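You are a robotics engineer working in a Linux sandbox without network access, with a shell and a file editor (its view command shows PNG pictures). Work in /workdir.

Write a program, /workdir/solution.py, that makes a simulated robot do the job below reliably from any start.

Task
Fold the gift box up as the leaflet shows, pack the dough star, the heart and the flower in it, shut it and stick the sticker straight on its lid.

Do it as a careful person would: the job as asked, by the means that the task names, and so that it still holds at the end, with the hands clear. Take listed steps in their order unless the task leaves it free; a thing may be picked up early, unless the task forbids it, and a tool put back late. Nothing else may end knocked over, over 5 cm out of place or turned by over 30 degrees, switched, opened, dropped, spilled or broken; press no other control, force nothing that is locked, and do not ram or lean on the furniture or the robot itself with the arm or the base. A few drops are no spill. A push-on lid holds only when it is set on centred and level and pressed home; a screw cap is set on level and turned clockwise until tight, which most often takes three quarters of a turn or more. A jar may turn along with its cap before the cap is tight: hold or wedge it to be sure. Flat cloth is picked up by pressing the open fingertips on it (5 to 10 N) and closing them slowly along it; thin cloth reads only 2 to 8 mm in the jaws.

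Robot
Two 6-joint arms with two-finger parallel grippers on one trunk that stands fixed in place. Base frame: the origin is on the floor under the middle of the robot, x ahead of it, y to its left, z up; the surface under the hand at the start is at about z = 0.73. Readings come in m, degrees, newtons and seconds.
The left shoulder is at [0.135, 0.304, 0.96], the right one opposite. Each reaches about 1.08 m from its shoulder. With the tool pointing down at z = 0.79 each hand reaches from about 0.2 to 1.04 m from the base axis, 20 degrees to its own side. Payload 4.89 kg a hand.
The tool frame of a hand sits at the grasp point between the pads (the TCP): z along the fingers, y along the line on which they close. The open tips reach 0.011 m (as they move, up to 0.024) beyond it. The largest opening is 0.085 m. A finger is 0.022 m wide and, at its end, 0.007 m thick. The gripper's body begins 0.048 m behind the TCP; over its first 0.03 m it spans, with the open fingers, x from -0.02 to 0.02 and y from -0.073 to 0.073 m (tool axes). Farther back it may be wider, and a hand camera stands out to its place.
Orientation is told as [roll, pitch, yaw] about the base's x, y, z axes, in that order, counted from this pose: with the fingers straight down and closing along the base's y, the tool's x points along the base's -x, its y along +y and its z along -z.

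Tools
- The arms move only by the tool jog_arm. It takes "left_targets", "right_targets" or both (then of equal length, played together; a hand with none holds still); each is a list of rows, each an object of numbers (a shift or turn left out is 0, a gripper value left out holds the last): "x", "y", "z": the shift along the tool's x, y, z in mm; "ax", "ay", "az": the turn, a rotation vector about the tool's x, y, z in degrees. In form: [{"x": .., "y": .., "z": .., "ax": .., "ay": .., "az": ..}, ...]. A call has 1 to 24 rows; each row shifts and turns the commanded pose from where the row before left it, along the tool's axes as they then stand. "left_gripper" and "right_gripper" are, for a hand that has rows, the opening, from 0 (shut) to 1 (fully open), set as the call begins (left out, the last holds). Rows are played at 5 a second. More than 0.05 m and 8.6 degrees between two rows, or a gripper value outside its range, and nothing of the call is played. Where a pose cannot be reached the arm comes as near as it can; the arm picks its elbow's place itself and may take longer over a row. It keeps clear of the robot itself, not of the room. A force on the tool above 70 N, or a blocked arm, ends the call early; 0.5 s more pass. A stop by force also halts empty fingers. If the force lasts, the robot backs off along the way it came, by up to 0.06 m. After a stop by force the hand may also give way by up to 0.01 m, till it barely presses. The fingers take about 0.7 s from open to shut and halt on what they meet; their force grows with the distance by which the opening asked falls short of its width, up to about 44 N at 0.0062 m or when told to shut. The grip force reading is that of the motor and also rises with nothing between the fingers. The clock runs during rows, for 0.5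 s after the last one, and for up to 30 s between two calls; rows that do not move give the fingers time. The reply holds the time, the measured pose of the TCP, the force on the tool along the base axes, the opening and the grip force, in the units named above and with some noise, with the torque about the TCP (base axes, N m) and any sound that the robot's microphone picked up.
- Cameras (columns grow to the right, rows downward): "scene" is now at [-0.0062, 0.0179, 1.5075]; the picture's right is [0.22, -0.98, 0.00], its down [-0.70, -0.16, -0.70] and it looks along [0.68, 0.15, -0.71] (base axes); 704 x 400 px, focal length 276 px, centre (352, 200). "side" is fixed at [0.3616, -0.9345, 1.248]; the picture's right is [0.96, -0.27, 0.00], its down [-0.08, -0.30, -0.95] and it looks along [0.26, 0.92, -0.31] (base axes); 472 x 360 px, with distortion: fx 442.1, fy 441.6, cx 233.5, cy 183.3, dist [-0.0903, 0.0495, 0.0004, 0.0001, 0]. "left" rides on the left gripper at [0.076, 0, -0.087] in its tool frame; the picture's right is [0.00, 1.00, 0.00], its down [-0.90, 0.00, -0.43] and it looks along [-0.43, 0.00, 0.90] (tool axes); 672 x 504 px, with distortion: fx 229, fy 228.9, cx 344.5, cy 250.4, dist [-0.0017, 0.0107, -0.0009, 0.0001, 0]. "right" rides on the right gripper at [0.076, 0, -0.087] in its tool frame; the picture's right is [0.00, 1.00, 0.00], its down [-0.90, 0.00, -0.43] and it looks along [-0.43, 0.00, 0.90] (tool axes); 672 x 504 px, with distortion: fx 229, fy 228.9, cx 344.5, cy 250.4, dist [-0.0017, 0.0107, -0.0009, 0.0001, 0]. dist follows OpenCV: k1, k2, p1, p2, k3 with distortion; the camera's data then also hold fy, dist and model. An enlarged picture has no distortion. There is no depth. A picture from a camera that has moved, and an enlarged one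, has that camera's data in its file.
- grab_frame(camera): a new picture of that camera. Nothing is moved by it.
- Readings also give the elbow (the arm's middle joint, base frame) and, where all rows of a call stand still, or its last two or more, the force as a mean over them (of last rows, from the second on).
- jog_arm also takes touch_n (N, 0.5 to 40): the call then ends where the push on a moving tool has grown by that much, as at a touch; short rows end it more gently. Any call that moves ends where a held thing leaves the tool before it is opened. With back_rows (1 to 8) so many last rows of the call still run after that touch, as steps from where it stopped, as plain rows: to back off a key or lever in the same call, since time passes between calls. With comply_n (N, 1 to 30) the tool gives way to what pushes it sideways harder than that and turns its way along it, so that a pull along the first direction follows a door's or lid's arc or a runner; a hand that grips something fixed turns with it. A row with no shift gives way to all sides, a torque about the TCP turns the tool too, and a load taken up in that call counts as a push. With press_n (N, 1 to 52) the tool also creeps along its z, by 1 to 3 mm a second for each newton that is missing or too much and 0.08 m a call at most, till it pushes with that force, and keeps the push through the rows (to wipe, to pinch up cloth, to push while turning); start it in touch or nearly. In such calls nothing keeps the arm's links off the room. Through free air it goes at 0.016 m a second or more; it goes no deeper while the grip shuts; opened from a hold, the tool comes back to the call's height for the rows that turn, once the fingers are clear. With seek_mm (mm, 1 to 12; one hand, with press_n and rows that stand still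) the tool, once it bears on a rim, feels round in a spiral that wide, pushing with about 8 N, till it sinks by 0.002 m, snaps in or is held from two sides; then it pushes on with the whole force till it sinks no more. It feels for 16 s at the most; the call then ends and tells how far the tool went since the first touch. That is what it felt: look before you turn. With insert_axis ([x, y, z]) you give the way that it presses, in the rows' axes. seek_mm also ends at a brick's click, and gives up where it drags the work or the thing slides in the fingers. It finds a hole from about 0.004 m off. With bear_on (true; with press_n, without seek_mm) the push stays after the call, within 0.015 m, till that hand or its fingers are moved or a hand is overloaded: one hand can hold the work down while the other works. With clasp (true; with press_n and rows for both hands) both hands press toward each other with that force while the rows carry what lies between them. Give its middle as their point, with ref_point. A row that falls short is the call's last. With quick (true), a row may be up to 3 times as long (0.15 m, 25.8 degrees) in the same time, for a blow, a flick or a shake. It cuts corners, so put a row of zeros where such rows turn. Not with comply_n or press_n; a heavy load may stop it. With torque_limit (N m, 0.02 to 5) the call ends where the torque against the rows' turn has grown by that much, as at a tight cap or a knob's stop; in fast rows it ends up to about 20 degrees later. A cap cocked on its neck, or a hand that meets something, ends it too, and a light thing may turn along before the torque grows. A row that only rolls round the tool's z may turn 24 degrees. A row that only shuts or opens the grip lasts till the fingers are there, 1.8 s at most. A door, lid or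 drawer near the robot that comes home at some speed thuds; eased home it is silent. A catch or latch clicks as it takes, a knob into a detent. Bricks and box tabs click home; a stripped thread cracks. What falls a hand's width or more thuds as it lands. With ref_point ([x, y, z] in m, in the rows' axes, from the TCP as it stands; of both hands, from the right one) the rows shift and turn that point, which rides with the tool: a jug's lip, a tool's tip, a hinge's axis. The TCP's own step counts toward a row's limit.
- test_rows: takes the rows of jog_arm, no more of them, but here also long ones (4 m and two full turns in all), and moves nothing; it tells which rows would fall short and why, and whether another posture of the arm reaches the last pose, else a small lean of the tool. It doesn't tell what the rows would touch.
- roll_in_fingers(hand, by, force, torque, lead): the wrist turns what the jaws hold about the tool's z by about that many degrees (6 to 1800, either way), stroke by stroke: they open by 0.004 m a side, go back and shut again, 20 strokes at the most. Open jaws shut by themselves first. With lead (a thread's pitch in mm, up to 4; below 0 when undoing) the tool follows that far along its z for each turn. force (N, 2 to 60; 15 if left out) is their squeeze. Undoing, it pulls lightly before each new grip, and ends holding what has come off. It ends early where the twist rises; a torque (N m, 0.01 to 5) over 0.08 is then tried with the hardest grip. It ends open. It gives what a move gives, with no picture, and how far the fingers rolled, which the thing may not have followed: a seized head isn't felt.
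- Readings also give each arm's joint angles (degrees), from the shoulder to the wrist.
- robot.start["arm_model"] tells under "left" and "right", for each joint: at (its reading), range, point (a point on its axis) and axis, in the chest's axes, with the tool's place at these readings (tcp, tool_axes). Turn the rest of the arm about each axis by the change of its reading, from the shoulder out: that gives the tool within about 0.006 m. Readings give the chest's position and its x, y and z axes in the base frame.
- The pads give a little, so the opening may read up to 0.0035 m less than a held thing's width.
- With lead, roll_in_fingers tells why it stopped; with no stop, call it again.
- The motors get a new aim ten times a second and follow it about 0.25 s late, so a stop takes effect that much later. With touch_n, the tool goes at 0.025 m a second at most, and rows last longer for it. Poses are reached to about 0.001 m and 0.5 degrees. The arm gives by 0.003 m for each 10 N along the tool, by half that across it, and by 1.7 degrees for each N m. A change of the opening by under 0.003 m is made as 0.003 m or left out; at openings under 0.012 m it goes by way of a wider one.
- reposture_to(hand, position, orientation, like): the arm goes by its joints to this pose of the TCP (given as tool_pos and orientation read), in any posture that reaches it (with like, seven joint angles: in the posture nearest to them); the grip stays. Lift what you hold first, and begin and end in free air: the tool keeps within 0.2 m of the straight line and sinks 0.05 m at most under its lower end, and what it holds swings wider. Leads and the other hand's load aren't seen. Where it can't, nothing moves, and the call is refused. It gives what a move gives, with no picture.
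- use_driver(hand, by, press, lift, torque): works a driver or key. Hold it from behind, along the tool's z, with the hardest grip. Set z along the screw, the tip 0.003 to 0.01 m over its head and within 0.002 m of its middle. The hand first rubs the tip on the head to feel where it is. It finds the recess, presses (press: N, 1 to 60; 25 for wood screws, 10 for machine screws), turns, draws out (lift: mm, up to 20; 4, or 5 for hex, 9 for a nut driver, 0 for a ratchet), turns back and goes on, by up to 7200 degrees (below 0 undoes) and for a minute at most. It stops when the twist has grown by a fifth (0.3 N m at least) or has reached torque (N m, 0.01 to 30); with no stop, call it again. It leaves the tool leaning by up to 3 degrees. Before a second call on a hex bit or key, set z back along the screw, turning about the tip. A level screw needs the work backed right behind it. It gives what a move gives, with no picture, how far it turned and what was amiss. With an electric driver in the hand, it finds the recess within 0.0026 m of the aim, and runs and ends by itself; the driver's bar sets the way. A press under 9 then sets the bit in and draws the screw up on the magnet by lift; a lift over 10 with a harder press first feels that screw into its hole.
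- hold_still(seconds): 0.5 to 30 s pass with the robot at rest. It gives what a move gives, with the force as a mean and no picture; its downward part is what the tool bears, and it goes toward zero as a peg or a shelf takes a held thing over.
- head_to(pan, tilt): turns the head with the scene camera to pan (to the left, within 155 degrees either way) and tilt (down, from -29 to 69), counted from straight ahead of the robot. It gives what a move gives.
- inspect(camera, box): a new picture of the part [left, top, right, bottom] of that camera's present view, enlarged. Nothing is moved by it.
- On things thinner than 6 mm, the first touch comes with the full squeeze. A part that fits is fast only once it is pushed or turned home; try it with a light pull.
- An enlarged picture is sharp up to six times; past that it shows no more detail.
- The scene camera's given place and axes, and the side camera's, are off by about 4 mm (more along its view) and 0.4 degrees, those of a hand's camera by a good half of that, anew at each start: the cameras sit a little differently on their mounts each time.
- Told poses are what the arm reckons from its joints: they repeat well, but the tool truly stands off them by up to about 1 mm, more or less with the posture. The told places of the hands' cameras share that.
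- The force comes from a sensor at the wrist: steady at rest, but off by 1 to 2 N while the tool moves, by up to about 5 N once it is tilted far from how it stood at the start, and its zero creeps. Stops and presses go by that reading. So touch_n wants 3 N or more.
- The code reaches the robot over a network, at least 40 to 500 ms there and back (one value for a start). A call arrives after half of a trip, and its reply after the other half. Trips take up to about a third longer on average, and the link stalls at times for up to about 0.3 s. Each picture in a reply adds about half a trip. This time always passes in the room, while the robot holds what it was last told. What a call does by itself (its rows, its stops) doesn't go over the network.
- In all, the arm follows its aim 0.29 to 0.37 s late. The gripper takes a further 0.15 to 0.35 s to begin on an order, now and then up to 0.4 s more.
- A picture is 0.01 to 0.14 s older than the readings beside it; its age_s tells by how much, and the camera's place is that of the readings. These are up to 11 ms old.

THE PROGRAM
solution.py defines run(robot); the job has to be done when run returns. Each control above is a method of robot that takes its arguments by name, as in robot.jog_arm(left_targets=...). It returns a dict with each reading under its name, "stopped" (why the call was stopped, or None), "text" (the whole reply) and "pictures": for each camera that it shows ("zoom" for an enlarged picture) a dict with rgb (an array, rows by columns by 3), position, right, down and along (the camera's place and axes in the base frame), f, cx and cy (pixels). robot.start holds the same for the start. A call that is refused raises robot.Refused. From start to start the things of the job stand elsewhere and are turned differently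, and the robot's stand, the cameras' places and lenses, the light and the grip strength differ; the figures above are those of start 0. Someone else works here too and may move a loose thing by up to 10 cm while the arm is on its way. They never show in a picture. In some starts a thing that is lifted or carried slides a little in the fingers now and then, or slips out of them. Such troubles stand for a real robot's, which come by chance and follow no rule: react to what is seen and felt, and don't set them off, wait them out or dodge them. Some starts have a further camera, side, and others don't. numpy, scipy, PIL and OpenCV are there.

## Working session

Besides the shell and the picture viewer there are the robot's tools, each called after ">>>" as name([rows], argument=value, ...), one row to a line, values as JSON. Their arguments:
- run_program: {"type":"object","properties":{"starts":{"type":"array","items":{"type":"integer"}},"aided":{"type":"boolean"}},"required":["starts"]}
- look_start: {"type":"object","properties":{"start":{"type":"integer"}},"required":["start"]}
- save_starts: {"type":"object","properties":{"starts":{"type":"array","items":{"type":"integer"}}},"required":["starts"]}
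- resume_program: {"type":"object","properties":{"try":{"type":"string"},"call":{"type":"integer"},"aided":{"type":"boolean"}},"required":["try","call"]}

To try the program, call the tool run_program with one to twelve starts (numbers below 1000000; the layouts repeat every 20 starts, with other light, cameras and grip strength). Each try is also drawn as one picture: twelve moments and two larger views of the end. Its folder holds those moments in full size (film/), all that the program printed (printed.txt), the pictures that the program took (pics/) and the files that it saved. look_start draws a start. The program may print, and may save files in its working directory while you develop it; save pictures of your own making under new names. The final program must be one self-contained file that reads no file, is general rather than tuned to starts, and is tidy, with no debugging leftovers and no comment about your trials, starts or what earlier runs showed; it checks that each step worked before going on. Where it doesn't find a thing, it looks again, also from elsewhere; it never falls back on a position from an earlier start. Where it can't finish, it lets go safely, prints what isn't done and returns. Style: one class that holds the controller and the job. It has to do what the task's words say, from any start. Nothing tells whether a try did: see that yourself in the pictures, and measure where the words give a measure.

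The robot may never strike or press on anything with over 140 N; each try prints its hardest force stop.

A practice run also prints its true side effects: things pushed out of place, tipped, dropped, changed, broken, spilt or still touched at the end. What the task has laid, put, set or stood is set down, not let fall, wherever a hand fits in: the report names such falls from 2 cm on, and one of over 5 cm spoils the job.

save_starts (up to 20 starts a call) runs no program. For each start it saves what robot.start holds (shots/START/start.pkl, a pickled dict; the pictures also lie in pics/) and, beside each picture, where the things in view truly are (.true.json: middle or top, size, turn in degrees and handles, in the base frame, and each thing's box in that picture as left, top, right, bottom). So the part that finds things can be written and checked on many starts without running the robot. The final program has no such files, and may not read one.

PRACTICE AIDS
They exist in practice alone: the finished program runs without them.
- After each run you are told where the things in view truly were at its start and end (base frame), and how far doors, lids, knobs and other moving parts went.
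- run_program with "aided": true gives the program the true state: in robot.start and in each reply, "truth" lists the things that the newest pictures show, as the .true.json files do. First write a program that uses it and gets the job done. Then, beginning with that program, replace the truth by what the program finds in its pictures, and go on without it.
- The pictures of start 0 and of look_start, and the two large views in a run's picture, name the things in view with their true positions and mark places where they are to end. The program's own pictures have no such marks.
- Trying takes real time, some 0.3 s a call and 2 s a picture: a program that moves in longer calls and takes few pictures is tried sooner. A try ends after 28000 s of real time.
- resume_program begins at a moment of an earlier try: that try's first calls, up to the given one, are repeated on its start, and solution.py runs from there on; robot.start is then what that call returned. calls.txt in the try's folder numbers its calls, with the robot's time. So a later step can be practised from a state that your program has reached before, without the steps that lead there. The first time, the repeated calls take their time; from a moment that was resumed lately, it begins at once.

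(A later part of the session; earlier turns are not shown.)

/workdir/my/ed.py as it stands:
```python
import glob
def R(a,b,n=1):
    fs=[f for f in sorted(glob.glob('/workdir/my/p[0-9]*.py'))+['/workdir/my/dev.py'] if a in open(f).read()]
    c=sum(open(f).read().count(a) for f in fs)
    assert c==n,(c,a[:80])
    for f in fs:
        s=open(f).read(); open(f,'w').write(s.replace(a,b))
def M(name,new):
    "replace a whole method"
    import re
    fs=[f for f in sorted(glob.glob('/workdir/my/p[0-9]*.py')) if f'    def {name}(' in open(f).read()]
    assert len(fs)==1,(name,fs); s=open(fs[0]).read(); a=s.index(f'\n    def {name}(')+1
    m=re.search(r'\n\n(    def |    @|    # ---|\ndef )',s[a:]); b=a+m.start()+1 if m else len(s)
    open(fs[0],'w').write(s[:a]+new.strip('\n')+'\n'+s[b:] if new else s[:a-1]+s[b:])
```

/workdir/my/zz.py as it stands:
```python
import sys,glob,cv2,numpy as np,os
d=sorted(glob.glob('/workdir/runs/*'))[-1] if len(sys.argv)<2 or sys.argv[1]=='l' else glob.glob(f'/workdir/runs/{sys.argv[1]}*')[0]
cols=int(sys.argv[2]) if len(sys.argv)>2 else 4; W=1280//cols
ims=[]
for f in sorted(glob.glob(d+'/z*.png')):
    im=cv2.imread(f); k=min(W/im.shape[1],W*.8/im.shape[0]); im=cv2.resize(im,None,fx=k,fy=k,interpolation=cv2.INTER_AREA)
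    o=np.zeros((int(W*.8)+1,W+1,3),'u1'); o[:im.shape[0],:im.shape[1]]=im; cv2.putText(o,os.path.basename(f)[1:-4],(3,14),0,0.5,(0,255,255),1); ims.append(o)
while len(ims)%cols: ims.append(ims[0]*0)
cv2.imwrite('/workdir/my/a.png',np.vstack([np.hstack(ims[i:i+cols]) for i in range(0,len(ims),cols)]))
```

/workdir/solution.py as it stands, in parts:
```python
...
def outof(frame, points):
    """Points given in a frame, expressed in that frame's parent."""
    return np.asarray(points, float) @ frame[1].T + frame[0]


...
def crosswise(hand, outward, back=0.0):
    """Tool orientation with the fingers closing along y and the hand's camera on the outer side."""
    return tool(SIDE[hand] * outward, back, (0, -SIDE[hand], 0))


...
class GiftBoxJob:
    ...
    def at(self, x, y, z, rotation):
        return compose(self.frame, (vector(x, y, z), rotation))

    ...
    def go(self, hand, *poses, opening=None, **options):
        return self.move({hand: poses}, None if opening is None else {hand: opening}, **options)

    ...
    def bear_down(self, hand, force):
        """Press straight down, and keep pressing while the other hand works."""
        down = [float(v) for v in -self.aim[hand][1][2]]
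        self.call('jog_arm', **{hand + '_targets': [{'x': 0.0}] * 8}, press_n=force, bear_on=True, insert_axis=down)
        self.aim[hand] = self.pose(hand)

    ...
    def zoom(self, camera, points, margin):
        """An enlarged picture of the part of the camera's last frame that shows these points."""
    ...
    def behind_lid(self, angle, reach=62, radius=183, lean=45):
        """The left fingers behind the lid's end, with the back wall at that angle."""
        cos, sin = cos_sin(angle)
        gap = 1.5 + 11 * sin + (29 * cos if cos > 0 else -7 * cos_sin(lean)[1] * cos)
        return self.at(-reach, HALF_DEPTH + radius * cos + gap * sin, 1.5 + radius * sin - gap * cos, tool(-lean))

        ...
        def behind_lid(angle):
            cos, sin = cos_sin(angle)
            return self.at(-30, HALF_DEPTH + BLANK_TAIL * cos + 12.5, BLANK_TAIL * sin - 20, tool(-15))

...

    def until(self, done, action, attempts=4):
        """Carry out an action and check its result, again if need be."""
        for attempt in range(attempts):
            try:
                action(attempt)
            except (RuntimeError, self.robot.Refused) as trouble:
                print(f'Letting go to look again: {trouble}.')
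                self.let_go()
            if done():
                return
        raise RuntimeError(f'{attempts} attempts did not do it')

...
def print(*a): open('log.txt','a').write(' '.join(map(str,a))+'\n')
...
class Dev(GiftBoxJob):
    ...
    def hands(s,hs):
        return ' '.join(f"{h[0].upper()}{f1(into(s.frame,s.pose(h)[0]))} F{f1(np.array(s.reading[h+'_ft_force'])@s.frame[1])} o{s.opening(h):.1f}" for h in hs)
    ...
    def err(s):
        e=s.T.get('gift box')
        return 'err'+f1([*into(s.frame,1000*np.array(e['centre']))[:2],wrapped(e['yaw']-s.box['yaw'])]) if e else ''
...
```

>>> run_program(starts=[12,15,23,27,37,38], aided=true)

```text
start 12: the program ran to its end; ended at 250 s after 112 calls; force stops 0; side effects: none; picture: runs/061_start12/film.png
truly, at the start (base frame, m): gift box middle [0.632, -0.092, 0.731], turned 54.0 degrees; dough star middle [0.821, 0.26, 0.739], turned 106.0 degrees; gift box inside top [0.628, -0.09, 0.733], turned 54.0 degrees; heart middle [0.667, 0.266, 0.739], turned -159.0 degrees; flower middle [0.598, 0.192, 0.739], turned 103.0 degrees; sticker middle [0.622, -0.387, 0.805], turned -59.0 degrees; sticker feeder middle [0.673, -0.356, 0.767], turned -59.0 degrees; gift box left inner wall middle [0.526, -0.235, 0.731], turned to 0.0 degrees (shut 90.0, open 0.0); gift box left wall top middle [0.544, -0.21, 0.731], turned to 0.0 degrees (shut 90.0, open 0.0); gift box left front ear middle [0.633, -0.229, 0.731], turned to -0.0 degrees (shut 90.0, open 0.0); gift box left outer wall middle [0.563, -0.185, 0.731], turned to -0.0 degrees (shut 90.0, open 0.0); gift box left back ear middle [0.5, -0.131, 0.731], turned to 0.0 degrees (shut 90.0, open 0.0); dough bead middle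 [0.66, 0.435, 0.748], turned 90.0 degrees; black round brick middle [0.567, -0.487, 0.742], turned -92.0 degrees; gift box front wall middle [0.699, -0.142, 0.731], turned to 0.0 degrees (shut 90.0, open 0.0); leg piece middle [0.579, 0.449, 0.735], turned 25.0 degrees
truly, at the end (base frame, m): gift box middle [0.554, -0.038, 0.732], turned -93.0 degrees; dough star middle [0.821, 0.26, 0.739], turned 106.0 degrees; gift box inside top [0.558, -0.038, 0.733], turned -93.0 degrees; heart middle [0.667, 0.266, 0.739], turned -159.0 degrees; flower middle [0.599, 0.194, 0.739], turned 106.0 degrees; sticker middle [0.622, -0.387, 0.805], turned -59.0 degrees; gift box right inner wall middle [0.544, -0.214, 0.735], turned to -0.0 degrees (shut 90.0, open 0.0); gift box left inner wall middle [0.564, 0.139, 0.732], turned to 0.0 degrees (shut 90.0, open 0.0); gift box left front ear middle [0.498, 0.075, 0.757], turned to -0.9 degrees (shut 90.0, open 0.0); gift box left wall top middle [0.562, 0.109, 0.732], turned to -0.2 degrees (shut 90.0, open 0.0); gift box right front ear middle [0.486, -0.144, 0.757], turned to -0.9 degrees (shut 90.0, open 0.0); gift box right wall top middle [0.545, -0.184, 0.732], turned to 5.5 degrees (shut 90.0, open 0.0); sticker feeder middle [0.673, -0.356, 0.767], turned -59.0 degrees; gift box left lid wing middle [0.666, 0.053, 0.824], turned to -1.3 degrees (shut 90.0, open 0.0); gift box right lid wing middle [0.65, -0.14, 0.824], turned to 13.5 degrees (shut 90.0, open 0.0); gift box left outer wall middle [0.56, 0.078, 0.732], turned to 0.1 degrees (shut 90.0, open 0.0)
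truly, parts that move: gift box left inner wall turns from 90 (shut) to 0 (open) degrees: 0 at the start, 0 to 0.2 on the way, 0 at the end; gift box left wall top turns from 90 (shut) to 0 (open) degrees: 0 at the start, -0.2 to 0 on the way, -0.2 at the end; gift box left front ear turns from 90 (shut) to 0 (open) degrees: -0 at the start, -4.9 to 0.4 on the way, -0.9 at the end; gift box left outer wall turns from 90 (shut) to 0 (open) degrees: -0 at the start, -0.1 to 3.1 on the way, 0.1 at the end; gift box left back ear turns from 90 (shut) to 0 (open) degrees: 0 at the start, 0 to 0.4 on the way, 0.1 at the end; gift box front wall turns from 90 (shut) to 0 (open) degrees: 0 at the start, 0 to 137.1 on the way, 79.6 at the end; gift box lid turns from 90 (shut) to 0 (open) degrees: -0 at the start, -0.1 to 54.8 on the way, 38.4 at the end; gift box right lid wing turns from 90 (shut) to 0 (open) degrees: 0 at the start, 0 to 13.5 on the way, 13.5 at the end

start 15: the program ran to its end; ended at 184 s after 79 calls; force stops 0; side effects: none; picture: runs/061_start15/film.png
truly, at the start (base frame, m): gift box middle [0.546, -0.073, 0.731], turned -102.0 degrees; dough star middle [0.506, 0.218, 0.739], turned 126.0 degrees; gift box inside top [0.55, -0.074, 0.733], turned -102.0 degrees; heart middle [0.676, 0.302, 0.739], turned -121.0 degrees; flower middle [0.743, 0.191, 0.739], turned 114.0 degrees; sticker middle [0.715, -0.419, 0.805], turned -56.0 degrees; gift box left inner wall middle [0.582, 0.1, 0.731], turned to 0.0 degrees (shut 90.0, open 0.0); gift box left wall top middle [0.576, 0.071, 0.731], turned to 0.0 degrees (shut 90.0, open 0.0); gift box left front ear middle [0.488, 0.051, 0.731], turned to -0.0 degrees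 (shut 90.0, open 0.0); gift box left outer wall middle [0.57, 0.04, 0.731], turned to -0.0 degrees (shut 90.0, open 0.0); gift box right back ear middle [0.605, -0.197, 0.731], turned to 0.0 degrees (shut 90.0, open 0.0); gift box right lid wing middle [0.69, -0.203, 0.731], turned to 0.0 degrees (shut 90.0, open 0.0); gift box left back ear middle [0.65, 0.017, 0.731], turned to 0.0 degrees (shut 90.0, open 0.0); dough bead middle [0.61, 0.385, 0.748], turned 90.0 degrees; gift box right wall top middle [0.516, -0.217, 0.731], turned to 0.0 degrees (shut 90.0, open 0.0); gift box right outer wall middle [0.522, -0.187, 0.731], turned to -0.0 degrees (shut 90.0, open 0.0)
truly, at the end (base frame, m): gift box middle [0.51, -0.088, 0.732], turned -94.0 degrees; dough star middle [0.506, 0.218, 0.739], turned 126.0 degrees; gift box inside top [0.514, -0.089, 0.733], turned -94.0 degrees; heart middle [0.676, 0.302, 0.739], turned -121.0 degrees; flower middle [0.743, 0.191, 0.739], turned 114.0 degrees; sticker middle [0.715, -0.419, 0.805], turned -56.0 degrees; gift box right inner wall middle [0.499, -0.265, 0.734], turned to 0.2 degrees (shut 90.0, open 0.0); gift box left inner wall middle [0.521, 0.088, 0.732], turned to -0.1 degrees (shut 90.0, open 0.0); gift box left front ear middle [0.455, 0.025, 0.757], turned to -0.8 degrees (shut 90.0, open 0.0); gift box left wall top middle [0.519, 0.058, 0.732], turned to -0.3 degrees (shut 90.0, open 0.0); gift box right wall top middle [0.5, -0.235, 0.732], turned to 4.8 degrees (shut 90.0, open 0.0); gift box right front ear middle [0.442, -0.194, 0.757], turned to -0.8 degrees (shut 90.0, open 0.0); gift box left lid wing middle [0.629, 0.001, 0.819], turned to 0.3 degrees (shut 90.0, open 0.0); gift box right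 lid wing middle [0.615, -0.192, 0.82], turned to 7.4 degrees (shut 90.0, open 0.0); gift box left outer wall middle [0.517, 0.027, 0.732], turned to 0.2 degrees (shut 90.0, open 0.0); gift box right outer wall middle [0.502, -0.204, 0.732], turned to -0.0 degrees (shut 90.0, open 0.0)
truly, parts that move: gift box left inner wall turns from 90 (shut) to 0 (open) degrees: 0 at the start, -0.1 to 0.2 on the way, -0.1 at the end; gift box left wall top turns from 90 (shut) to 0 (open) degrees: 0 at the start, -0.3 to 0 on the way, -0.3 at the end; gift box left front ear turns from 90 (shut) to 0 (open) degrees: -0 at the start, -6.4 to -0 on the way, -0.8 at the end; gift box left outer wall turns from 90 (shut) to 0 (open) degrees: -0 at the start, -0 to 2.9 on the way, 0.2 at the end; gift box right back ear turns from 90 (shut) to 0 (open) degrees: 0 at the start, -2.2 to 1.3 on the way, 1.2 at the end; gift box right lid wing turns from 90 (shut) to 0 (open) degrees: 0 at the start, 0 to 7.4 on the way, 7.4 at the end; gift box left back ear turns from 90 (shut) to 0 (open) degrees: 0 at the start, 0 to 1.1 on the way, 0.6 at the end; gift box right wall top turns from 90 (shut) to 0 (open) degrees: 0 at the start, -0.2 to 5 on the way, 4.8 at the end

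start 23: the program ran to its end; ended at 280 s after 120 calls; force stops 0; side effects: home box front is still touched; picture: runs/061_start23/film.png
truly, at the start (base frame, m): gift box middle [0.649, 0.024, 0.731], turned -80.0 degrees; dough star middle [0.665, 0.351, 0.739], turned -47.0 degrees; gift box inside top [0.653, 0.024, 0.733], turned -80.0 degrees; heart middle [0.76, 0.276, 0.739], turned -90.0 degrees; flower middle [0.918, 0.359, 0.739], turned -170.0 degrees; sticker middle [0.847, -0.273, 0.805], turned -109.0 degrees; gift box right front ear middle [0.585, -0.098, 0.731], turned to -0.0 degrees (shut 90.0, open 0.0); leg piece middle [0.629, 0.499, 0.735], turned 25.0 degrees; gift box right outer wall middle [0.668, -0.091, 0.731], turned to -0.0 degrees (shut 90.0, open 0.0); gift box right wall top middle [0.673, -0.121, 0.731], turned to 0.0 degrees (shut 90.0, open 0.0); gift box front wall middle [0.566, 0.01, 0.731], turned to 0.0 degrees (shut 90.0, open 0.0); gift box right inner wall middle [0.678, -0.151, 0.731], turned to 0.0 degrees (shut 90.0, open 0.0); gift box left inner wall middle [0.619, 0.199, 0.731], turned to 0.0 degrees (shut 90.0, open 0.0); dough bead middle [0.71, 0.485, 0.748], turned 90.0 degrees; gift box left wall top middle [0.624, 0.169, 0.731], turned to 0.0 degrees (shut 90.0, open 0.0); dough bead middle [0.63, 0.6, 0.748], turned 90.0 degrees
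truly, at the end (base frame, m): gift box middle [0.571, 0.019, 0.732], turned -93.0 degrees; dough star middle [0.665, 0.351, 0.739], turned -47.0 degrees; gift box inside top [0.575, 0.019, 0.733], turned -93.0 degrees; heart middle [0.76, 0.276, 0.739], turned -90.0 degrees; flower middle [0.918, 0.359, 0.739], turned -170.0 degrees; sticker middle [0.847, -0.273, 0.805], turned -109.0 degrees; gift box front wall middle [0.515, 0.022, 0.759], turned to 89.9 degrees (shut 90.0, open 0.0); gift box left front ear middle [0.519, 0.131, 0.758], turned to -0.8 degrees (shut 90.0, open 0.0); gift box left outer wall middle [0.577, 0.135, 0.732], turned to 0.5 degrees (shut 90.0, open 0.0); gift box left wall top middle [0.578, 0.166, 0.732], turned to -0.1 degrees (shut 90.0, open 0.0); gift box right front ear middle [0.535, -0.065, 0.758], turned to 87.9 degrees (shut 90.0, open 0.0); gift box back wall middle [0.65, 0.015, 0.747], turned to 35.2 degrees (shut 90.0, open 0.0); gift box left inner wall middle [0.579, 0.196, 0.732], turned to 0.1 degrees (shut 90.0, open 0.0); gift box left back ear middle [0.654, 0.125, 0.747], turned to -0.0 degrees (shut 90.0, open 0.0); gift box lid middle [0.656, 0.015, 0.816], turned to 71.8 degrees (shut 90.0, open 0.0); gift box left lid wing middle [0.661, 0.112, 0.817], turned to -0.9 degrees (shut 90.0, open 0.0)
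truly, parts that move: gift box right front ear turns from 90 (shut) to 0 (open) degrees: -0 at the start, -6.1 to 159.5 on the way, 87.9 at the end; gift box right outer wall turns from 90 (shut) to 0 (open) degrees: -0 at the start, -0.2 to 2.4 on the way, 0 at the end; gift box right wall top turns from 90 (shut) to 0 (open) degrees: 0 at the start, -0.2 to 3.2 on the way, 2.3 at the end; gift box front wall turns from 90 (shut) to 0 (open) degrees: 0 at the start, 0 to 137.7 on the way, 89.9 at the end; gift box right inner wall turns from 90 (shut) to 0 (open) degrees: 0 at the start, 0 to 0.2 on the way, 0.1 at the end; gift box left inner wall turns from 90 (shut) to 0 (open) degrees: 0 at the start, 0 to 0.1 on the way, 0.1 at the end; gift box left wall top turns from 90 (shut) to 0 (open) degrees: 0 at the start, -0.1 to 0 on the way, -0.1 at the end; gift box left outer wall turns from 90 (shut) to 0 (open) degrees: -0 at the start, -0 to 3 on the way, 0.5 at the end

start 27: the program ran to its end; ended at 159 s after 70 calls; force stops 0; side effects: none; picture: runs/061_start27/film.png
truly, at the start (base frame, m): gift box middle [0.681, 0.041, 0.731], turned -98.0 degrees; dough star middle [0.819, 0.344, 0.739], turned -135.0 degrees; gift box inside top [0.685, 0.04, 0.733], turned -98.0 degrees; heart middle [0.912, 0.335, 0.739], turned 67.0 degrees; flower middle [0.868, 0.193, 0.739], turned 107.0 degrees; sticker middle [0.702, -0.306, 0.805], turned -99.0 degrees; gift box right inner wall middle [0.656, -0.135, 0.731], turned to 0.0 degrees (shut 90.0, open 0.0); gift box right wall top middle [0.66, -0.105, 0.731], turned to 0.0 degrees (shut 90.0, open 0.0); gift box right outer wall middle [0.665, -0.074, 0.731], turned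 to -0.0 degrees (shut 90.0, open 0.0); leg piece middle [0.679, 0.499, 0.735], turned 25.0 degrees; gift box right front ear middle [0.584, -0.056, 0.731], turned to -0.0 degrees (shut 90.0, open 0.0); dough bead middle [0.76, 0.485, 0.748], turned 90.0 degrees; gift box left inner wall middle [0.707, 0.216, 0.731], turned to 0.0 degrees (shut 90.0, open 0.0); gift box right back ear middle [0.747, -0.08, 0.731], turned to 0.0 degrees (shut 90.0, open 0.0); gift box left wall top middle [0.702, 0.186, 0.731], turned to 0.0 degrees (shut 90.0, open 0.0); gift box left front ear middle [0.615, 0.161, 0.731], turned to -0.0 degrees (shut 90.0, open 0.0)
truly, at the end (base frame, m): gift box middle [0.656, 0.025, 0.732], turned -94.0 degrees; dough star middle [0.819, 0.344, 0.739], turned -135.0 degrees; gift box inside top [0.66, 0.024, 0.733], turned -94.0 degrees; heart middle [0.912, 0.335, 0.739], turned 67.0 degrees; flower middle [0.868, 0.193, 0.739], turned 107.0 degrees; sticker middle [0.702, -0.306, 0.805], turned -99.0 degrees; gift box right inner wall middle [0.645, -0.152, 0.734], turned to 0.1 degrees (shut 90.0, open 0.0); gift box left inner wall middle [0.668, 0.201, 0.732], turned to 0.0 degrees (shut 90.0, open 0.0); gift box left front ear middle [0.602, 0.138, 0.757], turned to -0.8 degrees (shut 90.0, open 0.0); gift box right front ear middle [0.588, -0.081, 0.757], turned to -0.8 degrees (shut 90.0, open 0.0); gift box left wall top middle [0.666, 0.171, 0.732], turned to -0.2 degrees (shut 90.0, open 0.0); gift box right wall top middle [0.647, -0.122, 0.732], turned to 4.1 degrees (shut 90.0, open 0.0); sticker feeder middle [0.761, -0.316, 0.767], turned -99.0 degrees; gift box right lid wing middle [0.748, -0.077, 0.827], turned to 21.9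 degrees (shut 90.0, open 0.0); gift box left lid wing middle [0.768, 0.115, 0.826], turned to -1.3 degrees (shut 90.0, open 0.0); gift box left outer wall middle [0.664, 0.14, 0.732], turned to 0.1 degrees (shut 90.0, open 0.0)
truly, parts that move: gift box right inner wall turns from 90 (shut) to 0 (open) degrees: 0 at the start, 0 to 0.1 on the way, 0.1 at the end; gift box right wall top turns from 90 (shut) to 0 (open) degrees: 0 at the start, -0.1 to 4.4 on the way, 4.1 at the end; gift box right outer wall turns from 90 (shut) to 0 (open) degrees: -0 at the start, -0.2 to 2.4 on the way, -0 at the end; gift box right front ear turns from 90 (shut) to 0 (open) degrees: -0 at the start, -6.3 to -0 on the way, -0.8 at the end; gift box left inner wall turns from 90 (shut) to 0 (open) degrees: 0 at the start, 0 to 0.2 on the way, 0 at the end; gift box right back ear turns from 90 (shut) to 0 (open) degrees: 0 at the start, -2.2 to 1.3 on the way, 1.2 at the end; gift box left wall top turns from 90 (shut) to 0 (open) degrees: 0 at the start, -0.2 to 0 on the way, -0.2 at the end; gift box left front ear turns from 90 (shut) to 0 (open) degrees: -0 at the start, -6.3 to -0 on the way, -0.8 at the end

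start 37: the program ran to its end; ended at 272 s after 107 calls; force stops 1, the hardest at 70 N; side effects: home box front is still touched; picture: runs/061_start37/film.png
truly, at the start (base frame, m): gift box middle [0.585, 0.07, 0.731], turned -99.0 degrees; dough star middle [0.654, 0.348, 0.739], turned 0.0 degrees; gift box inside top [0.589, 0.07, 0.733], turned -99.0 degrees; heart middle [0.786, 0.366, 0.739], turned -122.0 degrees; flower middle [0.787, 0.215, 0.739], turned -129.0 degrees; sticker middle [0.6, -0.253, 0.805], turned -117.0 degrees; gift box right inner wall middle [0.556, -0.105, 0.731], turned to 0.0 degrees (shut 90.0, open 0.0); gift box right wall top middle [0.561, -0.075, 0.731], turned to 0.0 degrees (shut 90.0, open 0.0); gift box right outer wall middle [0.566, -0.044, 0.731], turned to -0.0 degrees (shut 90.0, open 0.0); gift box right back ear middle [0.648, -0.052, 0.731], turned to 0.0 degrees (shut 90.0, open 0.0); sticker feeder middle [0.653, -0.28, 0.767], turned -117.0 degrees; gift box left inner wall middle [0.614, 0.245, 0.731], turned to 0.0 degrees (shut 90.0, open 0.0); gift box left front ear middle [0.521, 0.192, 0.731], turned to -0.0 degrees (shut 90.0, open 0.0); gift box left wall top middle [0.609, 0.215, 0.731], turned to 0.0 degrees (shut 90.0, open 0.0); gift box right lid wing middle [0.734, -0.053, 0.731], turned to 0.0 degrees (shut 90.0, open 0.0); gift box right front ear middle [0.485, -0.024, 0.731], turned to -0.0 degrees (shut 90.0, open 0.0)
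truly, at the end (base frame, m): gift box middle [0.544, 0.061, 0.732], turned -95.0 degrees; dough star middle [0.654, 0.348, 0.739], turned 0.0 degrees; gift box inside top [0.548, 0.061, 0.733], turned -95.0 degrees; heart middle [0.786, 0.366, 0.739], turned -122.0 degrees; flower middle [0.786, 0.106, 0.739], turned -124.0 degrees; sticker middle [0.6, -0.253, 0.805], turned -117.0 degrees; gift box front wall middle [0.488, 0.066, 0.759], turned to 89.8 degrees (shut 90.0, open 0.0); gift box left front ear middle [0.498, 0.176, 0.758], turned to -0.3 degrees (shut 90.0, open 0.0); gift box left outer wall middle [0.555, 0.176, 0.732], turned to 0.1 degrees (shut 90.0, open 0.0); gift box right front ear middle [0.505, -0.02, 0.758], turned to 91.5 degrees (shut 90.0, open 0.0); gift box left wall top middle [0.558, 0.207, 0.732], turned to 0.9 degrees (shut 90.0, open 0.0); gift box back wall middle [0.624, 0.053, 0.745], turned to 29.8 degrees (shut 90.0, open 0.0); gift box left inner wall middle [0.561, 0.237, 0.733], turned to 1.0 degrees (shut 90.0, open 0.0); gift box left back ear middle [0.633, 0.163, 0.745], turned to 0.1 degrees (shut 90.0, open 0.0); gift box right outer wall middle [0.533, -0.055, 0.732], turned to 0.1 degrees (shut 90.0, open 0.0); gift box lid middle [0.65, 0.051, 0.814], turned to 58.1 degrees (shut 90.0, open 0.0)
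truly, parts that move: gift box right inner wall turns from 90 (shut) to 0 (open) degrees: 0 at the start, 0 to 0.2 on the way, 0.1 at the end; gift box right wall top turns from 90 (shut) to 0 (open) degrees: 0 at the start, -0.1 to 2.7 on the way, 2.1 at the end; gift box right outer wall turns from 90 (shut) to 0 (open) degrees: -0 at the start, -0.2 to 2.3 on the way, 0.1 at the end; gift box right back ear turns from 90 (shut) to 0 (open) degrees: 0 at the start, -2.1 to 1.4 on the way, -1.5 at the end; gift box left inner wall turns from 90 (shut) to 0 (open) degrees: 0 at the start, 0 to 1.2 on the way, 1 at the end; gift box left front ear turns from 90 (shut) to 0 (open) degrees: -0 at the start, -0.3 to -0 on the way, -0.3 at the end; gift box left wall top turns from 90 (shut) to 0 (open) degrees: 0 at the start, -0.3 to 1.2 on the way, 0.9 at the end; gift box right lid wing turns from 90 (shut) to 0 (open) degrees: 0 at the start, 0 to 15.4 on the way, 15.1 at the end

start 38: the program ran to its end; ended at 237 s after 96 calls; force stops 0; side effects: none; picture: runs/061_start38/film.png
truly, at the start (base frame, m): gift box middle [0.564, -0.02, 0.731], turned -100.0 degrees; dough star middle [0.755, 0.278, 0.739], turned -167.0 degrees; gift box inside top [0.568, -0.021, 0.733], turned -100.0 degrees; heart middle [0.556, 0.33, 0.739], turned -95.0 degrees; flower middle [0.606, 0.251, 0.739], turned 112.0 degrees; sticker middle [0.55, -0.313, 0.805], turned -83.0 degrees; gift box right outer wall middle [0.543, -0.134, 0.731], turned to -0.0 degrees (shut 90.0, open 0.0); gift box right wall top middle [0.538, -0.164, 0.731], turned to 0.0 degrees (shut 90.0, open 0.0); gift box right back ear middle [0.625, -0.143, 0.731],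 turned to 0.0 degrees (shut 90.0, open 0.0); gift box right front ear middle [0.463, -0.113, 0.731], turned to -0.0 degrees (shut 90.0, open 0.0); gift box right inner wall middle [0.532, -0.194, 0.731], turned to 0.0 degrees (shut 90.0, open 0.0); gift box back wall middle [0.647, -0.035, 0.731], turned to -0.0 degrees (shut 90.0, open 0.0); gift box front wall middle [0.481, -0.005, 0.731], turned to 0.0 degrees (shut 90.0, open 0.0); sticker feeder middle [0.61, -0.306, 0.767], turned -83.0 degrees; gift box right lid wing middle [0.711, -0.145, 0.731], turned to 0.0 degrees (shut 90.0, open 0.0); dough bead middle [0.61, 0.435, 0.748], turned 90.0 degrees
truly, at the end (base frame, m): gift box middle [0.487, 0.018, 0.731], turned -93.0 degrees; dough star middle [0.755, 0.278, 0.739], turned -167.0 degrees; gift box inside top [0.491, 0.018, 0.733], turned -93.0 degrees; heart middle [0.556, 0.33, 0.739], turned -95.0 degrees; flower middle [0.606, 0.251, 0.739], turned 112.0 degrees; sticker middle [0.55, -0.313, 0.805], turned -83.0 degrees; dough bead middle [0.53, 0.55, 0.748], turned 90.0 degrees; dough bead middle [0.52, 0.64, 0.748], turned 90.0 degrees; yellow two-by-three brick middle [0.529, -0.597, 0.742], turned 90.0 degrees; black round brick middle [0.518, -0.539, 0.742], turned 90.0 degrees; black round brick middle [0.517, -0.487, 0.742], turned -92.0 degrees; white two-by-two brick middle [0.593, -0.591, 0.742], turned 90.0 degrees; yellow two-by-four brick middle [0.593, -0.515, 0.742], turned -92.0 degrees; leg piece middle [0.529, 0.449, 0.735], turned 25.0 degrees; red two-by-three brick middle [0.654, -0.566, 0.742], turned 90.0 degrees; leg piece middle [0.529, 0.742, 0.735], turned -20.0 degrees
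truly, parts that move: gift box right outer wall turns from 90 (shut) to 0 (open) degrees: -0 at the start, -0.3 to 2.4 on the way, 0 at the end; gift box right wall top turns from 90 (shut) to 0 (open) degrees: 0 at the start, -0.2 to 5.2 on the way, 5 at the end; gift box right back ear turns from 90 (shut) to 0 (open) degrees: 0 at the start, -2.2 to 1.2 on the way, -1.5 at the end; gift box right front ear turns from 90 (shut) to 0 (open) degrees: -0 at the start, -9.8 to 163 on the way, 90.4 at the end; gift box right inner wall turns from 90 (shut) to 0 (open) degrees: 0 at the start, 0 to 0.2 on the way, 0.1 at the end; gift box back wall turns from 90 (shut) to 0 (open) degrees: -0 at the start, -0 to 58.2 on the way, 32.2 at the end; gift box front wall turns from 90 (shut) to 0 (open) degrees: 0 at the start, 0 to 139.4 on the way, 81.6 at the end; gift box right lid wing turns from 90 (shut) to 0 (open) degrees: 0 at the start, 0 to 65.6 on the way, 33.7 at the end
```

```bash
cd /workdir; my/s | cut -c1-200
```

```text
== 061_start12
[4] look q0.61 mv(3.5,9.6,-3.2) err(-0.5,-0.2,0.1) back 31/33 | back=33 lid=36 Rrim=6 Rwin=14
[4] look q0.61 mv(0.1,0.3,-0.0) err(-0.7,0.5,0.1) back 22/42 | back=42
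[4] look q0.62 mv(0.1,0.1,0.0) err(0.2,0.5,0.0) back 22/42 |
[4] look q0.61 mv(0.2,0.3,-0.0) err(0.0,0.2,0.1) back 22/42 |
[4] FAILED 4 attempts did not do it
[4] end #112 t=250 err(0.0,0.2,0.1)
== 061_start15
[4] look q0.68 mv(4.1,10.0,-3.4) err(-0.5,-1.4,-0.6) back 27/32 | back=32 lid=38 Rrim=5 Rwin=7
[4] look q0.63 mv(0.7,0.4,-0.1) err(-1.2,-1.7,-0.5) back 22/38 | back=38
[4] look q0.63 mv(0.1,0.3,0.0) err(-1.3,-2.0,-0.5) back 22/38 |
[4] look q0.63 mv(0.1,0.2,-0.0) err(-1.5,-1.2,-0.5) back 22/37 |
[4] FAILED 4 attempts did not do it
[4] end #79 t=183 err(-1.5,-1.2,-0.5)
== 061_start23
[4] look q0.68 mv(3.7,10.2,-3.7) err(1.0,0.5,-0.1) back 32/39 | back=39 lid=34 Rrim=3 Rwin=16
[4] look q0.65 mv(0.6,0.4,-0.1) err(0.4,0.1,0.1) back 78/47 | back=47
[5] Letting go to look again: the back wall does not give.
[5] look q0.54 mv(5.8,-20.9,0.8) err(-0.6,0.2,0.2) back -10/50 Lbe 9/-0 Rbe 5/1 | back=50 lid=62
[5] Letting go to look again: the back wall does not give.
[5] #81 let_go:296 L(-9.5,44.4,40.1) F(-1.8,-0.4,3.1) o15.1 R(127.8,-13.1,3.0) F(-6.4,-1.2,19.1) o53.2 left hand out of reach, approached as far as the arm can: row 1 (row 1:
[5] look q0.68 mv(3.0,-7.0,0.0) err(-0.5,1.3,0.2) back 120/51 Lbe -9/-0 Rbe -10/1 | front=76 lid=84 Rwin=-1
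[6] look q0.52 mv(0.6,-3.6,-1.0) err(-0.0,0.9,0.2) Rfe 89/88 Rbe -10/-2 | front=80 back=38 lid=70 Rfe=88 Rwin=35
[6] look q0.60 mv(1.1,-5.9,-0.4) err(-0.8,0.8,-0.4) Rfe 90/88 Rbe -12/-2 | front=90 back=35
[6] look q0.58 mv(-0.3,-0.1,0.1) err(-0.5,0.9,-0.5) Rfe 90/88 Rbe -13/-2 |
[6] look q0.58 mv(0.1,-0.1,-0.0) err(-0.6,1.0,-0.4) Rfe 90/88 Rbe -12/-2 |
[6] FAILED 4 attempts did not do it
[6] end #120 t=280 err(-0.6,1.0,-0.4)
== 061_start27
[4] look q0.71 mv(3.1,10.3,-3.5) err(0.6,-0.3,-0.4) back 38/36 | back=36 lid=33 Rrim=4 Rwin=22
[4] look q0.64 mv(-0.0,0.5,0.1) err(0.7,-0.8,-0.5) back 29/45 | back=45
[4] look q0.64 mv(0.1,0.3,0.0) err(0.6,-1.1,-0.5) back 29/45 |
[4] look q0.64 mv(0.0,0.1,0.0) err(0.6,-1.2,-0.5) back 29/45 |
[4] FAILED 4 attempts did not do it
[4] end #70 t=159 err(0.6,-1.2,-0.5)
== 061_start37
[4] look q0.62 mv(2.3,13.1,-4.3) err(2.1,0.5,-0.1) back 27/41 | back=41 lid=33 Rwin=7
[4] #49 swing_back_wall:831 L(-104.8,242.6,20.7) F(0.3,4.5,0.4) o0.0 stopped in row 6 (left hand): the force on the tool passed its limit at 70 N (the readings are from after
[4] Letting go to look again: a hand was stopped (stopped in row 6 (left hand): the force on the tool passed its limit at 70 N (the readings are from after the stop); the com
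[4] look q0.63 mv(0.2,0.9,0.0) err(1.8,0.6,-0.1) back 27/41 |
[4] look q0.63 mv(2.7,0.8,-0.3) err(-1.0,-0.2,0.2) back 79/49 | back=49
[5] #67 fold_back:853 L(-11.8,49.1,54.1) F(-22.3,12.1,54.0) o0.0
[5] Letting go to look again: the back wall does not give.
[5] look q0.55 mv(4.1,-18.3,0.7) err(-0.4,-0.6,-0.4) back 103/52 Lbe -9/0 Rbe -9/1 | back=52 lid=63 tuck=-6
[6] look q0.51 mv(-2.8,1.9,-1.1) err(-0.8,0.3,-0.3) Rfe 93/92 Rbe -10/-2 | back=36 lid=56 Rfe=92
[6] look q0.57 mv(-0.6,0.1,0.3) err(-1.2,0.0,0.4) Rfe 95/92 Rbe -14/-2 | front=90 Rwin=10
[6] look q0.57 mv(0.5,-0.2,-0.1) err(-1.6,0.2,0.5) Rfe 96/92 Rbe -14/-2 | back=31 lid=59 Rwin=15
[6] look q0.57 mv(0.3,0.1,-0.1) err(-1.9,0.1,0.6) Rfe 96/92 Rbe -14/-2 |
[6] FAILED 4 attempts did not do it
[6] end #107 t=272 err(-1.9,0.1,0.6)
== 061_start38
[4] look q0.63 mv(2.8,10.1,-3.2) err(0.3,-0.2,-0.1) back 29/34 | back=34 lid=35 Rrim=5 Rwin=16
[4] look q0.60 mv(1.5,0.5,-0.2) err(-1.3,-0.8,0.1) back 75/43 | back=43
[5] Letting go to look again: the back wall does not give.
[5] look q0.62 mv(4.7,-16.8,0.7) err(-1.1,-0.7,-0.6) back 106/46 Lbe -9/0 Rbe -12/1 | back=46 lid=75 tuck=-11
[6] FAILED the box is not to be seen
[6] end #96 t=236 err(0.2,-0.7,-0.6)
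```

```bash
cd /workdir; cat > my/x.py <<'E'

_move=Dev.move
def move(s,paths,openings=None,**k):
    if not s.verbose or len(paths)>1 or 'right' in paths: return _move(s,paths,openings,**k)
    t=''
    for p in paths['left']:
        t+=_move(s,{'left':[p]},openings,**k); print('        ',s.err(),f"tilt{s.T['gift box'].get('tilt',0)} z{s.T['gift box']['centre'][2]}",s.hands(['right']))
        if s.calls%2==0 and p[0][2]>780:
            v=s.zoom('scene',outof(s.frame,[(-200,-80,0),(230,230,150)]),5); cv2.imwrite(f'z{s.calls:03d}.png',v['rgb'][:,:,::-1]); s.calls+=1
    return t
Dev.move=move
E
my/mk from=61_27:4 v=4 last=5 x;  sed -i 's/def until(self, done, action, attempts=4)/def until(self, done, action, attempts=1)/' solution.py
```

```text
resume 061_start27 call 37
```

>>> resume_program(try="061_start27", call=37, aided=true)

```text
start 27: the program ran to its end; ended at 118 s after 31 calls; force stops 0; side effects: none; picture: runs/062_start27/film.png
truly, at the start (base frame, m): gift box middle [0.681, 0.041, 0.731], turned -98.0 degrees; dough star middle [0.819, 0.344, 0.739], turned -135.0 degrees; gift box inside top [0.685, 0.04, 0.733], turned -98.0 degrees; heart middle [0.912, 0.335, 0.739], turned 67.0 degrees; flower middle [0.868, 0.193, 0.739], turned 107.0 degrees; sticker middle [0.702, -0.306, 0.805], turned -99.0 degrees; gift box right inner wall middle [0.656, -0.135, 0.731], turned to 0.0 degrees (shut 90.0, open 0.0); gift box right wall top middle [0.66, -0.105, 0.731], turned to 0.0 degrees (shut 90.0, open 0.0); gift box right outer wall middle [0.665, -0.074, 0.731], turned to -0.0 degrees (shut 90.0, open 0.0); leg piece middle [0.679, 0.499, 0.735], turned 25.0 degrees; gift box right front ear middle [0.584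, -0.056, 0.731], turned to -0.0 degrees (shut 90.0, open 0.0); dough bead middle [0.76, 0.485, 0.748], turned 90.0 degrees; gift box left inner wall middle [0.707, 0.216, 0.731], turned to 0.0 degrees (shut 90.0, open 0.0); gift box right back ear middle [0.747, -0.08, 0.731], turned to 0.0 degrees (shut 90.0, open 0.0); gift box left wall top middle [0.702, 0.186, 0.731], turned to 0.0 degrees (shut 90.0, open 0.0); gift box left front ear middle [0.615, 0.161, 0.731], turned to -0.0 degrees (shut 90.0, open 0.0)
truly, at the end (base frame, m): gift box middle [0.655, 0.025, 0.732], turned -93.0 degrees; dough star middle [0.819, 0.344, 0.739], turned -135.0 degrees; gift box inside top [0.659, 0.025, 0.733], turned -93.0 degrees; heart middle [0.912, 0.335, 0.739], turned 67.0 degrees; flower middle [0.868, 0.193, 0.739], turned 107.0 degrees; sticker middle [0.702, -0.306, 0.805], turned -99.0 degrees; gift box right inner wall middle [0.645, -0.151, 0.736], turned to 0.1 degrees (shut 90.0, open 0.0); gift box left inner wall middle [0.666, 0.202, 0.732], turned to -0.1 degrees (shut 90.0, open 0.0); gift box left front ear middle [0.6, 0.139, 0.757], turned to -0.8 degrees (shut 90.0, open 0.0); gift box right wall top middle [0.646, -0.121, 0.732], turned to 7.0 degrees (shut 90.0, open 0.0); sticker feeder middle [0.761, -0.316, 0.767], turned -99.0 degrees; gift box right front ear middle [0.587, -0.08, 0.757], turned to -0.8 degrees (shut 90.0, open 0.0); gift box left wall top middle [0.664, 0.172, 0.732], turned to -0.3 degrees (shut 90.0, open 0.0); gift box right outer wall middle [0.648, -0.09, 0.732], turned to -0.0 degrees (shut 90.0, open 0.0); gift box left outer wall middle [0.662, 0.141, 0.732], turned to 0.7 degrees (shut 90.0, open 0.0); gift box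 right lid wing middle [0.772, -0.078, 0.811], turned to 18.2 degrees (shut 90.0, open 0.0)
truly, parts that move: gift box right inner wall turns from 90 (shut) to 0 (open) degrees: 0 at the start, 0 to 0.1 on the way, 0.1 at the end; gift box right wall top turns from 90 (shut) to 0 (open) degrees: 0 at the start, -0.1 to 19.1 on the way, 7 at the end; gift box right outer wall turns from 90 (shut) to 0 (open) degrees: -0 at the start, -0.3 to 2.4 on the way, -0 at the end; gift box right front ear turns from 90 (shut) to 0 (open) degrees: -0 at the start, -6.3 to -0 on the way, -0.8 at the end; gift box left inner wall turns from 90 (shut) to 0 (open) degrees: 0 at the start, -0.1 to 0.2 on the way, -0.1 at the end; gift box right back ear turns from 90 (shut) to 0 (open) degrees: 0 at the start, -2.2 to 1.8 on the way, 1.3 at the end; gift box left wall top turns from 90 (shut) to 0 (open) degrees: 0 at the start, -0.3 to 0 on the way, -0.3 at the end; gift box left front ear turns from 90 (shut) to 0 (open) degrees: -0 at the start, -6.3 to -0 on the way, -0.8 at the end
```

```bash
cd /workdir; my/l | cut -c1-200; python3 my/zz.py l 4
```

```text
== 062_start27
[4] raise the back wall #37 t=81 
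   #38 swing_back_wall:827 L(-179.5,242.3,113.6) F(0.1,-0.8,0.6) o0.0 R(130.7,-15.8,11.4) F(0.2,-0.5,0.1) o34.1 
   #39 bear_down:265 R(130.2,-15.7,6.6) F(-0.5,-7.1,29.0) o35.2 
   #40 swing_back_wall:831 L(-149.3,242.0,39.8) F(0.1,-0.7,1.2) o0.0 
         err(-0.3,0.0,0.1) tilt0 z0.732 R(130.2,-15.6,6.6) F(-0.5,-6.7,28.7) o35.2
   #41 swing_back_wall:831 L(-109.5,242.5,14.7) F(0.4,-0.7,0.9) o0.0 
         err(-0.3,0.0,0.1) tilt0 z0.732 R(130.2,-15.5,6.6) F(-0.8,-6.8,29.0) o35.2
   #42 swing_back_wall:831 L(-61.1,242.0,14.3) F(-0.3,-0.7,0.9) o0.0 
         err(-0.3,0.0,0.1) tilt0 z0.732 R(130.2,-15.5,6.6) F(-1.6,-6.2,28.9) o35.2
   #43 swing_back_wall:832 L(-61.8,239.7,33.5) F(-0.2,-1.0,1.0) o0.0 
         err(-0.3,0.0,0.1) tilt0 z0.732 R(130.2,-15.5,6.6) F(-0.6,-6.9,28.8) o35.2
   #44 swing_back_wall:832 L(-62.0,231.5,65.0) F(-0.1,-0.7,0.5) o0.0 
         err(-0.3,0.0,0.1) tilt2 z0.734 R(130.2,-15.5,6.6) F(-1.0,-6.2,28.5) o35.2
   #47 swing_back_wall:832 L(-61.8,216.5,95.5) F(-0.4,-0.3,0.4) o0.0 lid=3
         err(-0.3,0.0,0.1) tilt3 z0.736 R(130.2,-15.4,6.6) F(-1.2,-6.6,28.5) o35.2
   #48 swing_back_wall:832 L(-61.8,196.0,123.2) F(-0.2,-0.2,0.2) o0.0 
         err(-0.3,0.0,0.1) tilt3 z0.737 R(130.2,-15.4,6.7) F(-1.0,-6.9,28.7) o35.2
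   #51 swing_back_wall:832 L(-62.2,170.6,147.3) F(-1.2,0.4,-0.3) o0.0 lid=8
         err(0.7,0.0,0.1) tilt3 z0.737 R(130.2,-15.4,6.7) F(-0.6,-6.5,28.9) o35.2
   #52 swing_back_wall:832 L(-62.0,140.2,165.6) F(-0.6,0.5,-0.7) o0.0 
         err(0.7,0.0,0.1) tilt4 z0.738 R(130.2,-15.4,6.7) F(-0.9,-6.7,29.1) o35.2
   #55 swing_back_wall:832 L(-62.2,105.8,179.0) F(-0.8,0.3,-0.6) o0.0 Rrim=3
         err(0.7,0.0,0.1) tilt3 z0.738 R(130.2,-15.3,6.7) F(-0.5,-6.8,29.2) o35.2
   #56 swing_back_wall:832 L(-62.8,69.5,184.4) F(-0.5,0.6,0.6) o0.0 
         err(-0.3,0.0,0.1) tilt3 z0.737 R(130.2,-15.3,6.6) F(-0.8,-6.4,28.7) o35.2
   #59 swing_back_wall:832 L(-63.0,38.4,184.1) F(-0.4,0.7,0.2) o0.0 
         err(-0.3,0.0,0.1) tilt3 z0.737 R(130.2,-15.4,6.6) F(-0.5,-6.4,28.6) o35.2
   #60 swing_back_wall:832 L(-62.9,7.0,178.6) F(-0.7,0.4,0.6) o0.0 
         err(-0.3,0.0,0.1) tilt3 z0.737 R(130.3,-15.4,6.6) F(-0.5,-6.5,29.1) o35.2
   #63 swing_back_wall:832 L(-62.9,-22.9,167.8) F(-1.6,-0.1,1.6) o0.0 
         err(0.7,0.0,0.1) tilt4 z0.738 R(130.3,-15.4,6.7) F(-0.3,-6.1,28.6) o35.2
   #64 leave_back_wall:835 L(-18.0,36.3,195.1) F(-8.3,0.3,8.5) o0.0 lid=76 Lwin=5 Rrim=19 Rwin=18
         err(12.7,8.0,-2.9) tilt21 z0.779 R(133.4,-14.0,7.3) F(4.9,-3.3,30.3) o35.6
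   #67 leave_back_wall:835 L(-17.7,88.5,192.7) F(-6.6,0.5,6.1) o0.0 Lwin=0
         err(11.7,8.0,-2.9) tilt20 z0.777 R(133.3,-14.0,7.3) F(6.3,-3.3,29.5) o35.6
   #68 leave_back_wall:835 L(-18.5,142.6,176.3) F(-8.1,2.3,6.9) o0.0 Lwin=-3
         err(12.7,8.0,-2.9) tilt21 z0.78 R(133.3,-14.0,7.3) F(6.6,-3.4,29.5) o35.6
   #71 leave_back_wall:835 L(-15.5,165.8,238.7) F(-0.3,-0.3,0.3) o0.0 back=28 lid=38 Rrim=7
         err(3.7,9.0,-2.9) tilt0 z0.732 R(132.2,-14.1,6.4) F(3.7,-3.2,27.9) o34.8
   #72 leave_back_wall:836 R(132.5,-14.5,25.0) F(-0.4,-0.7,0.1) o33.2 stopped in row 3 (right hand): the held thing left the tool; the commanded pose is now the measured one 
   #73 leave_back_wall:836 R(132.5,-14.8,36.7) F(-0.4,-0.7,-0.4) o33.2 
   #74 leave_back_wall:837 L(-261.4,-38.9,190.1) F(-0.8,0.2,0.3) o0.0 R(260.1,-39.1,189.4) F(-0.6,-0.6,-0.2) o33.2 
  look q0.69 mv(2.8,9.6,-3.1) err(0.9,-0.6,0.2) back 36/28 | 
FAILED 1 attempts did not do it
end #75 t=117 err(0.9,-0.6,0.2)
```

View /workdir/my/a.png

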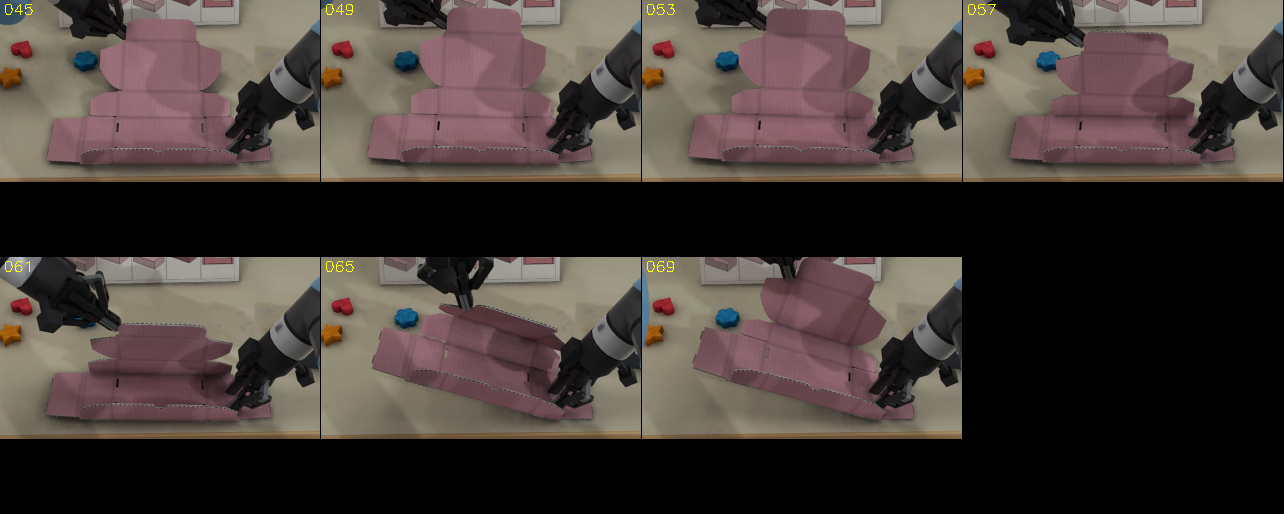

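```bash
cd /workdir; python3 - <<'E'
import sys; sys.path.insert(0,'my')
from ed import *
R("def behind_lid(self, angle, reach=62, radius=183, lean=45):","def behind_lid(self, angle, reach, radius=183, lean=45):")
R("(29 * cos if cos > 0","(33 * cos if cos > 0")
R("start = max(14, self.box['back'] - 15)","start = max(16, self.box['back'] - 15)")
R("self.at(130, -15, z, crosswise('right', 30)) for z in (130, 45, 12)","self.at(124, -17, z, crosswise('right', 30)) for z in (130, 45, 12)")
R("{'left': 0, 'right': 34})\n        self.bear_down('right', 28)","{'left': 0, 'right': 28})\n        self.bear_down('right', 28)")
R("""self.behind_lid(start, 110), self.behind_lid(start), wait=1)
        self.go('left', *(self.behind_lid(angle) for angle in range(20, 121, 10) if angle > start))""",
"""self.behind_lid(start, 110), self.behind_lid(start, 57),
                *(self.behind_lid(angle, np.interp(angle, (50, 80), (57, 30))) for angle in range(20, 121, 10) if angle > start))""")
R("((122, 45, 140, 35), (125, 30, 100, 22), (128, 15, 65, 10))","((122, 30, 140, 35), (125, 25, 100, 22), (128, 15, 65, 10))")
E
sed -i 's/s.calls%2==0 and p\[0\]\[2\]>780/s.calls%5==0 and p[0][2]>740/' my/x.py
my/mk from=61_27:4 v=4,5 last=6 x;  sed -i 's/def until(self, done, action, attempts=4)/def until(self, done, action, attempts=1)/' solution.py
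```

```text
resume 061_start27 call 37
```

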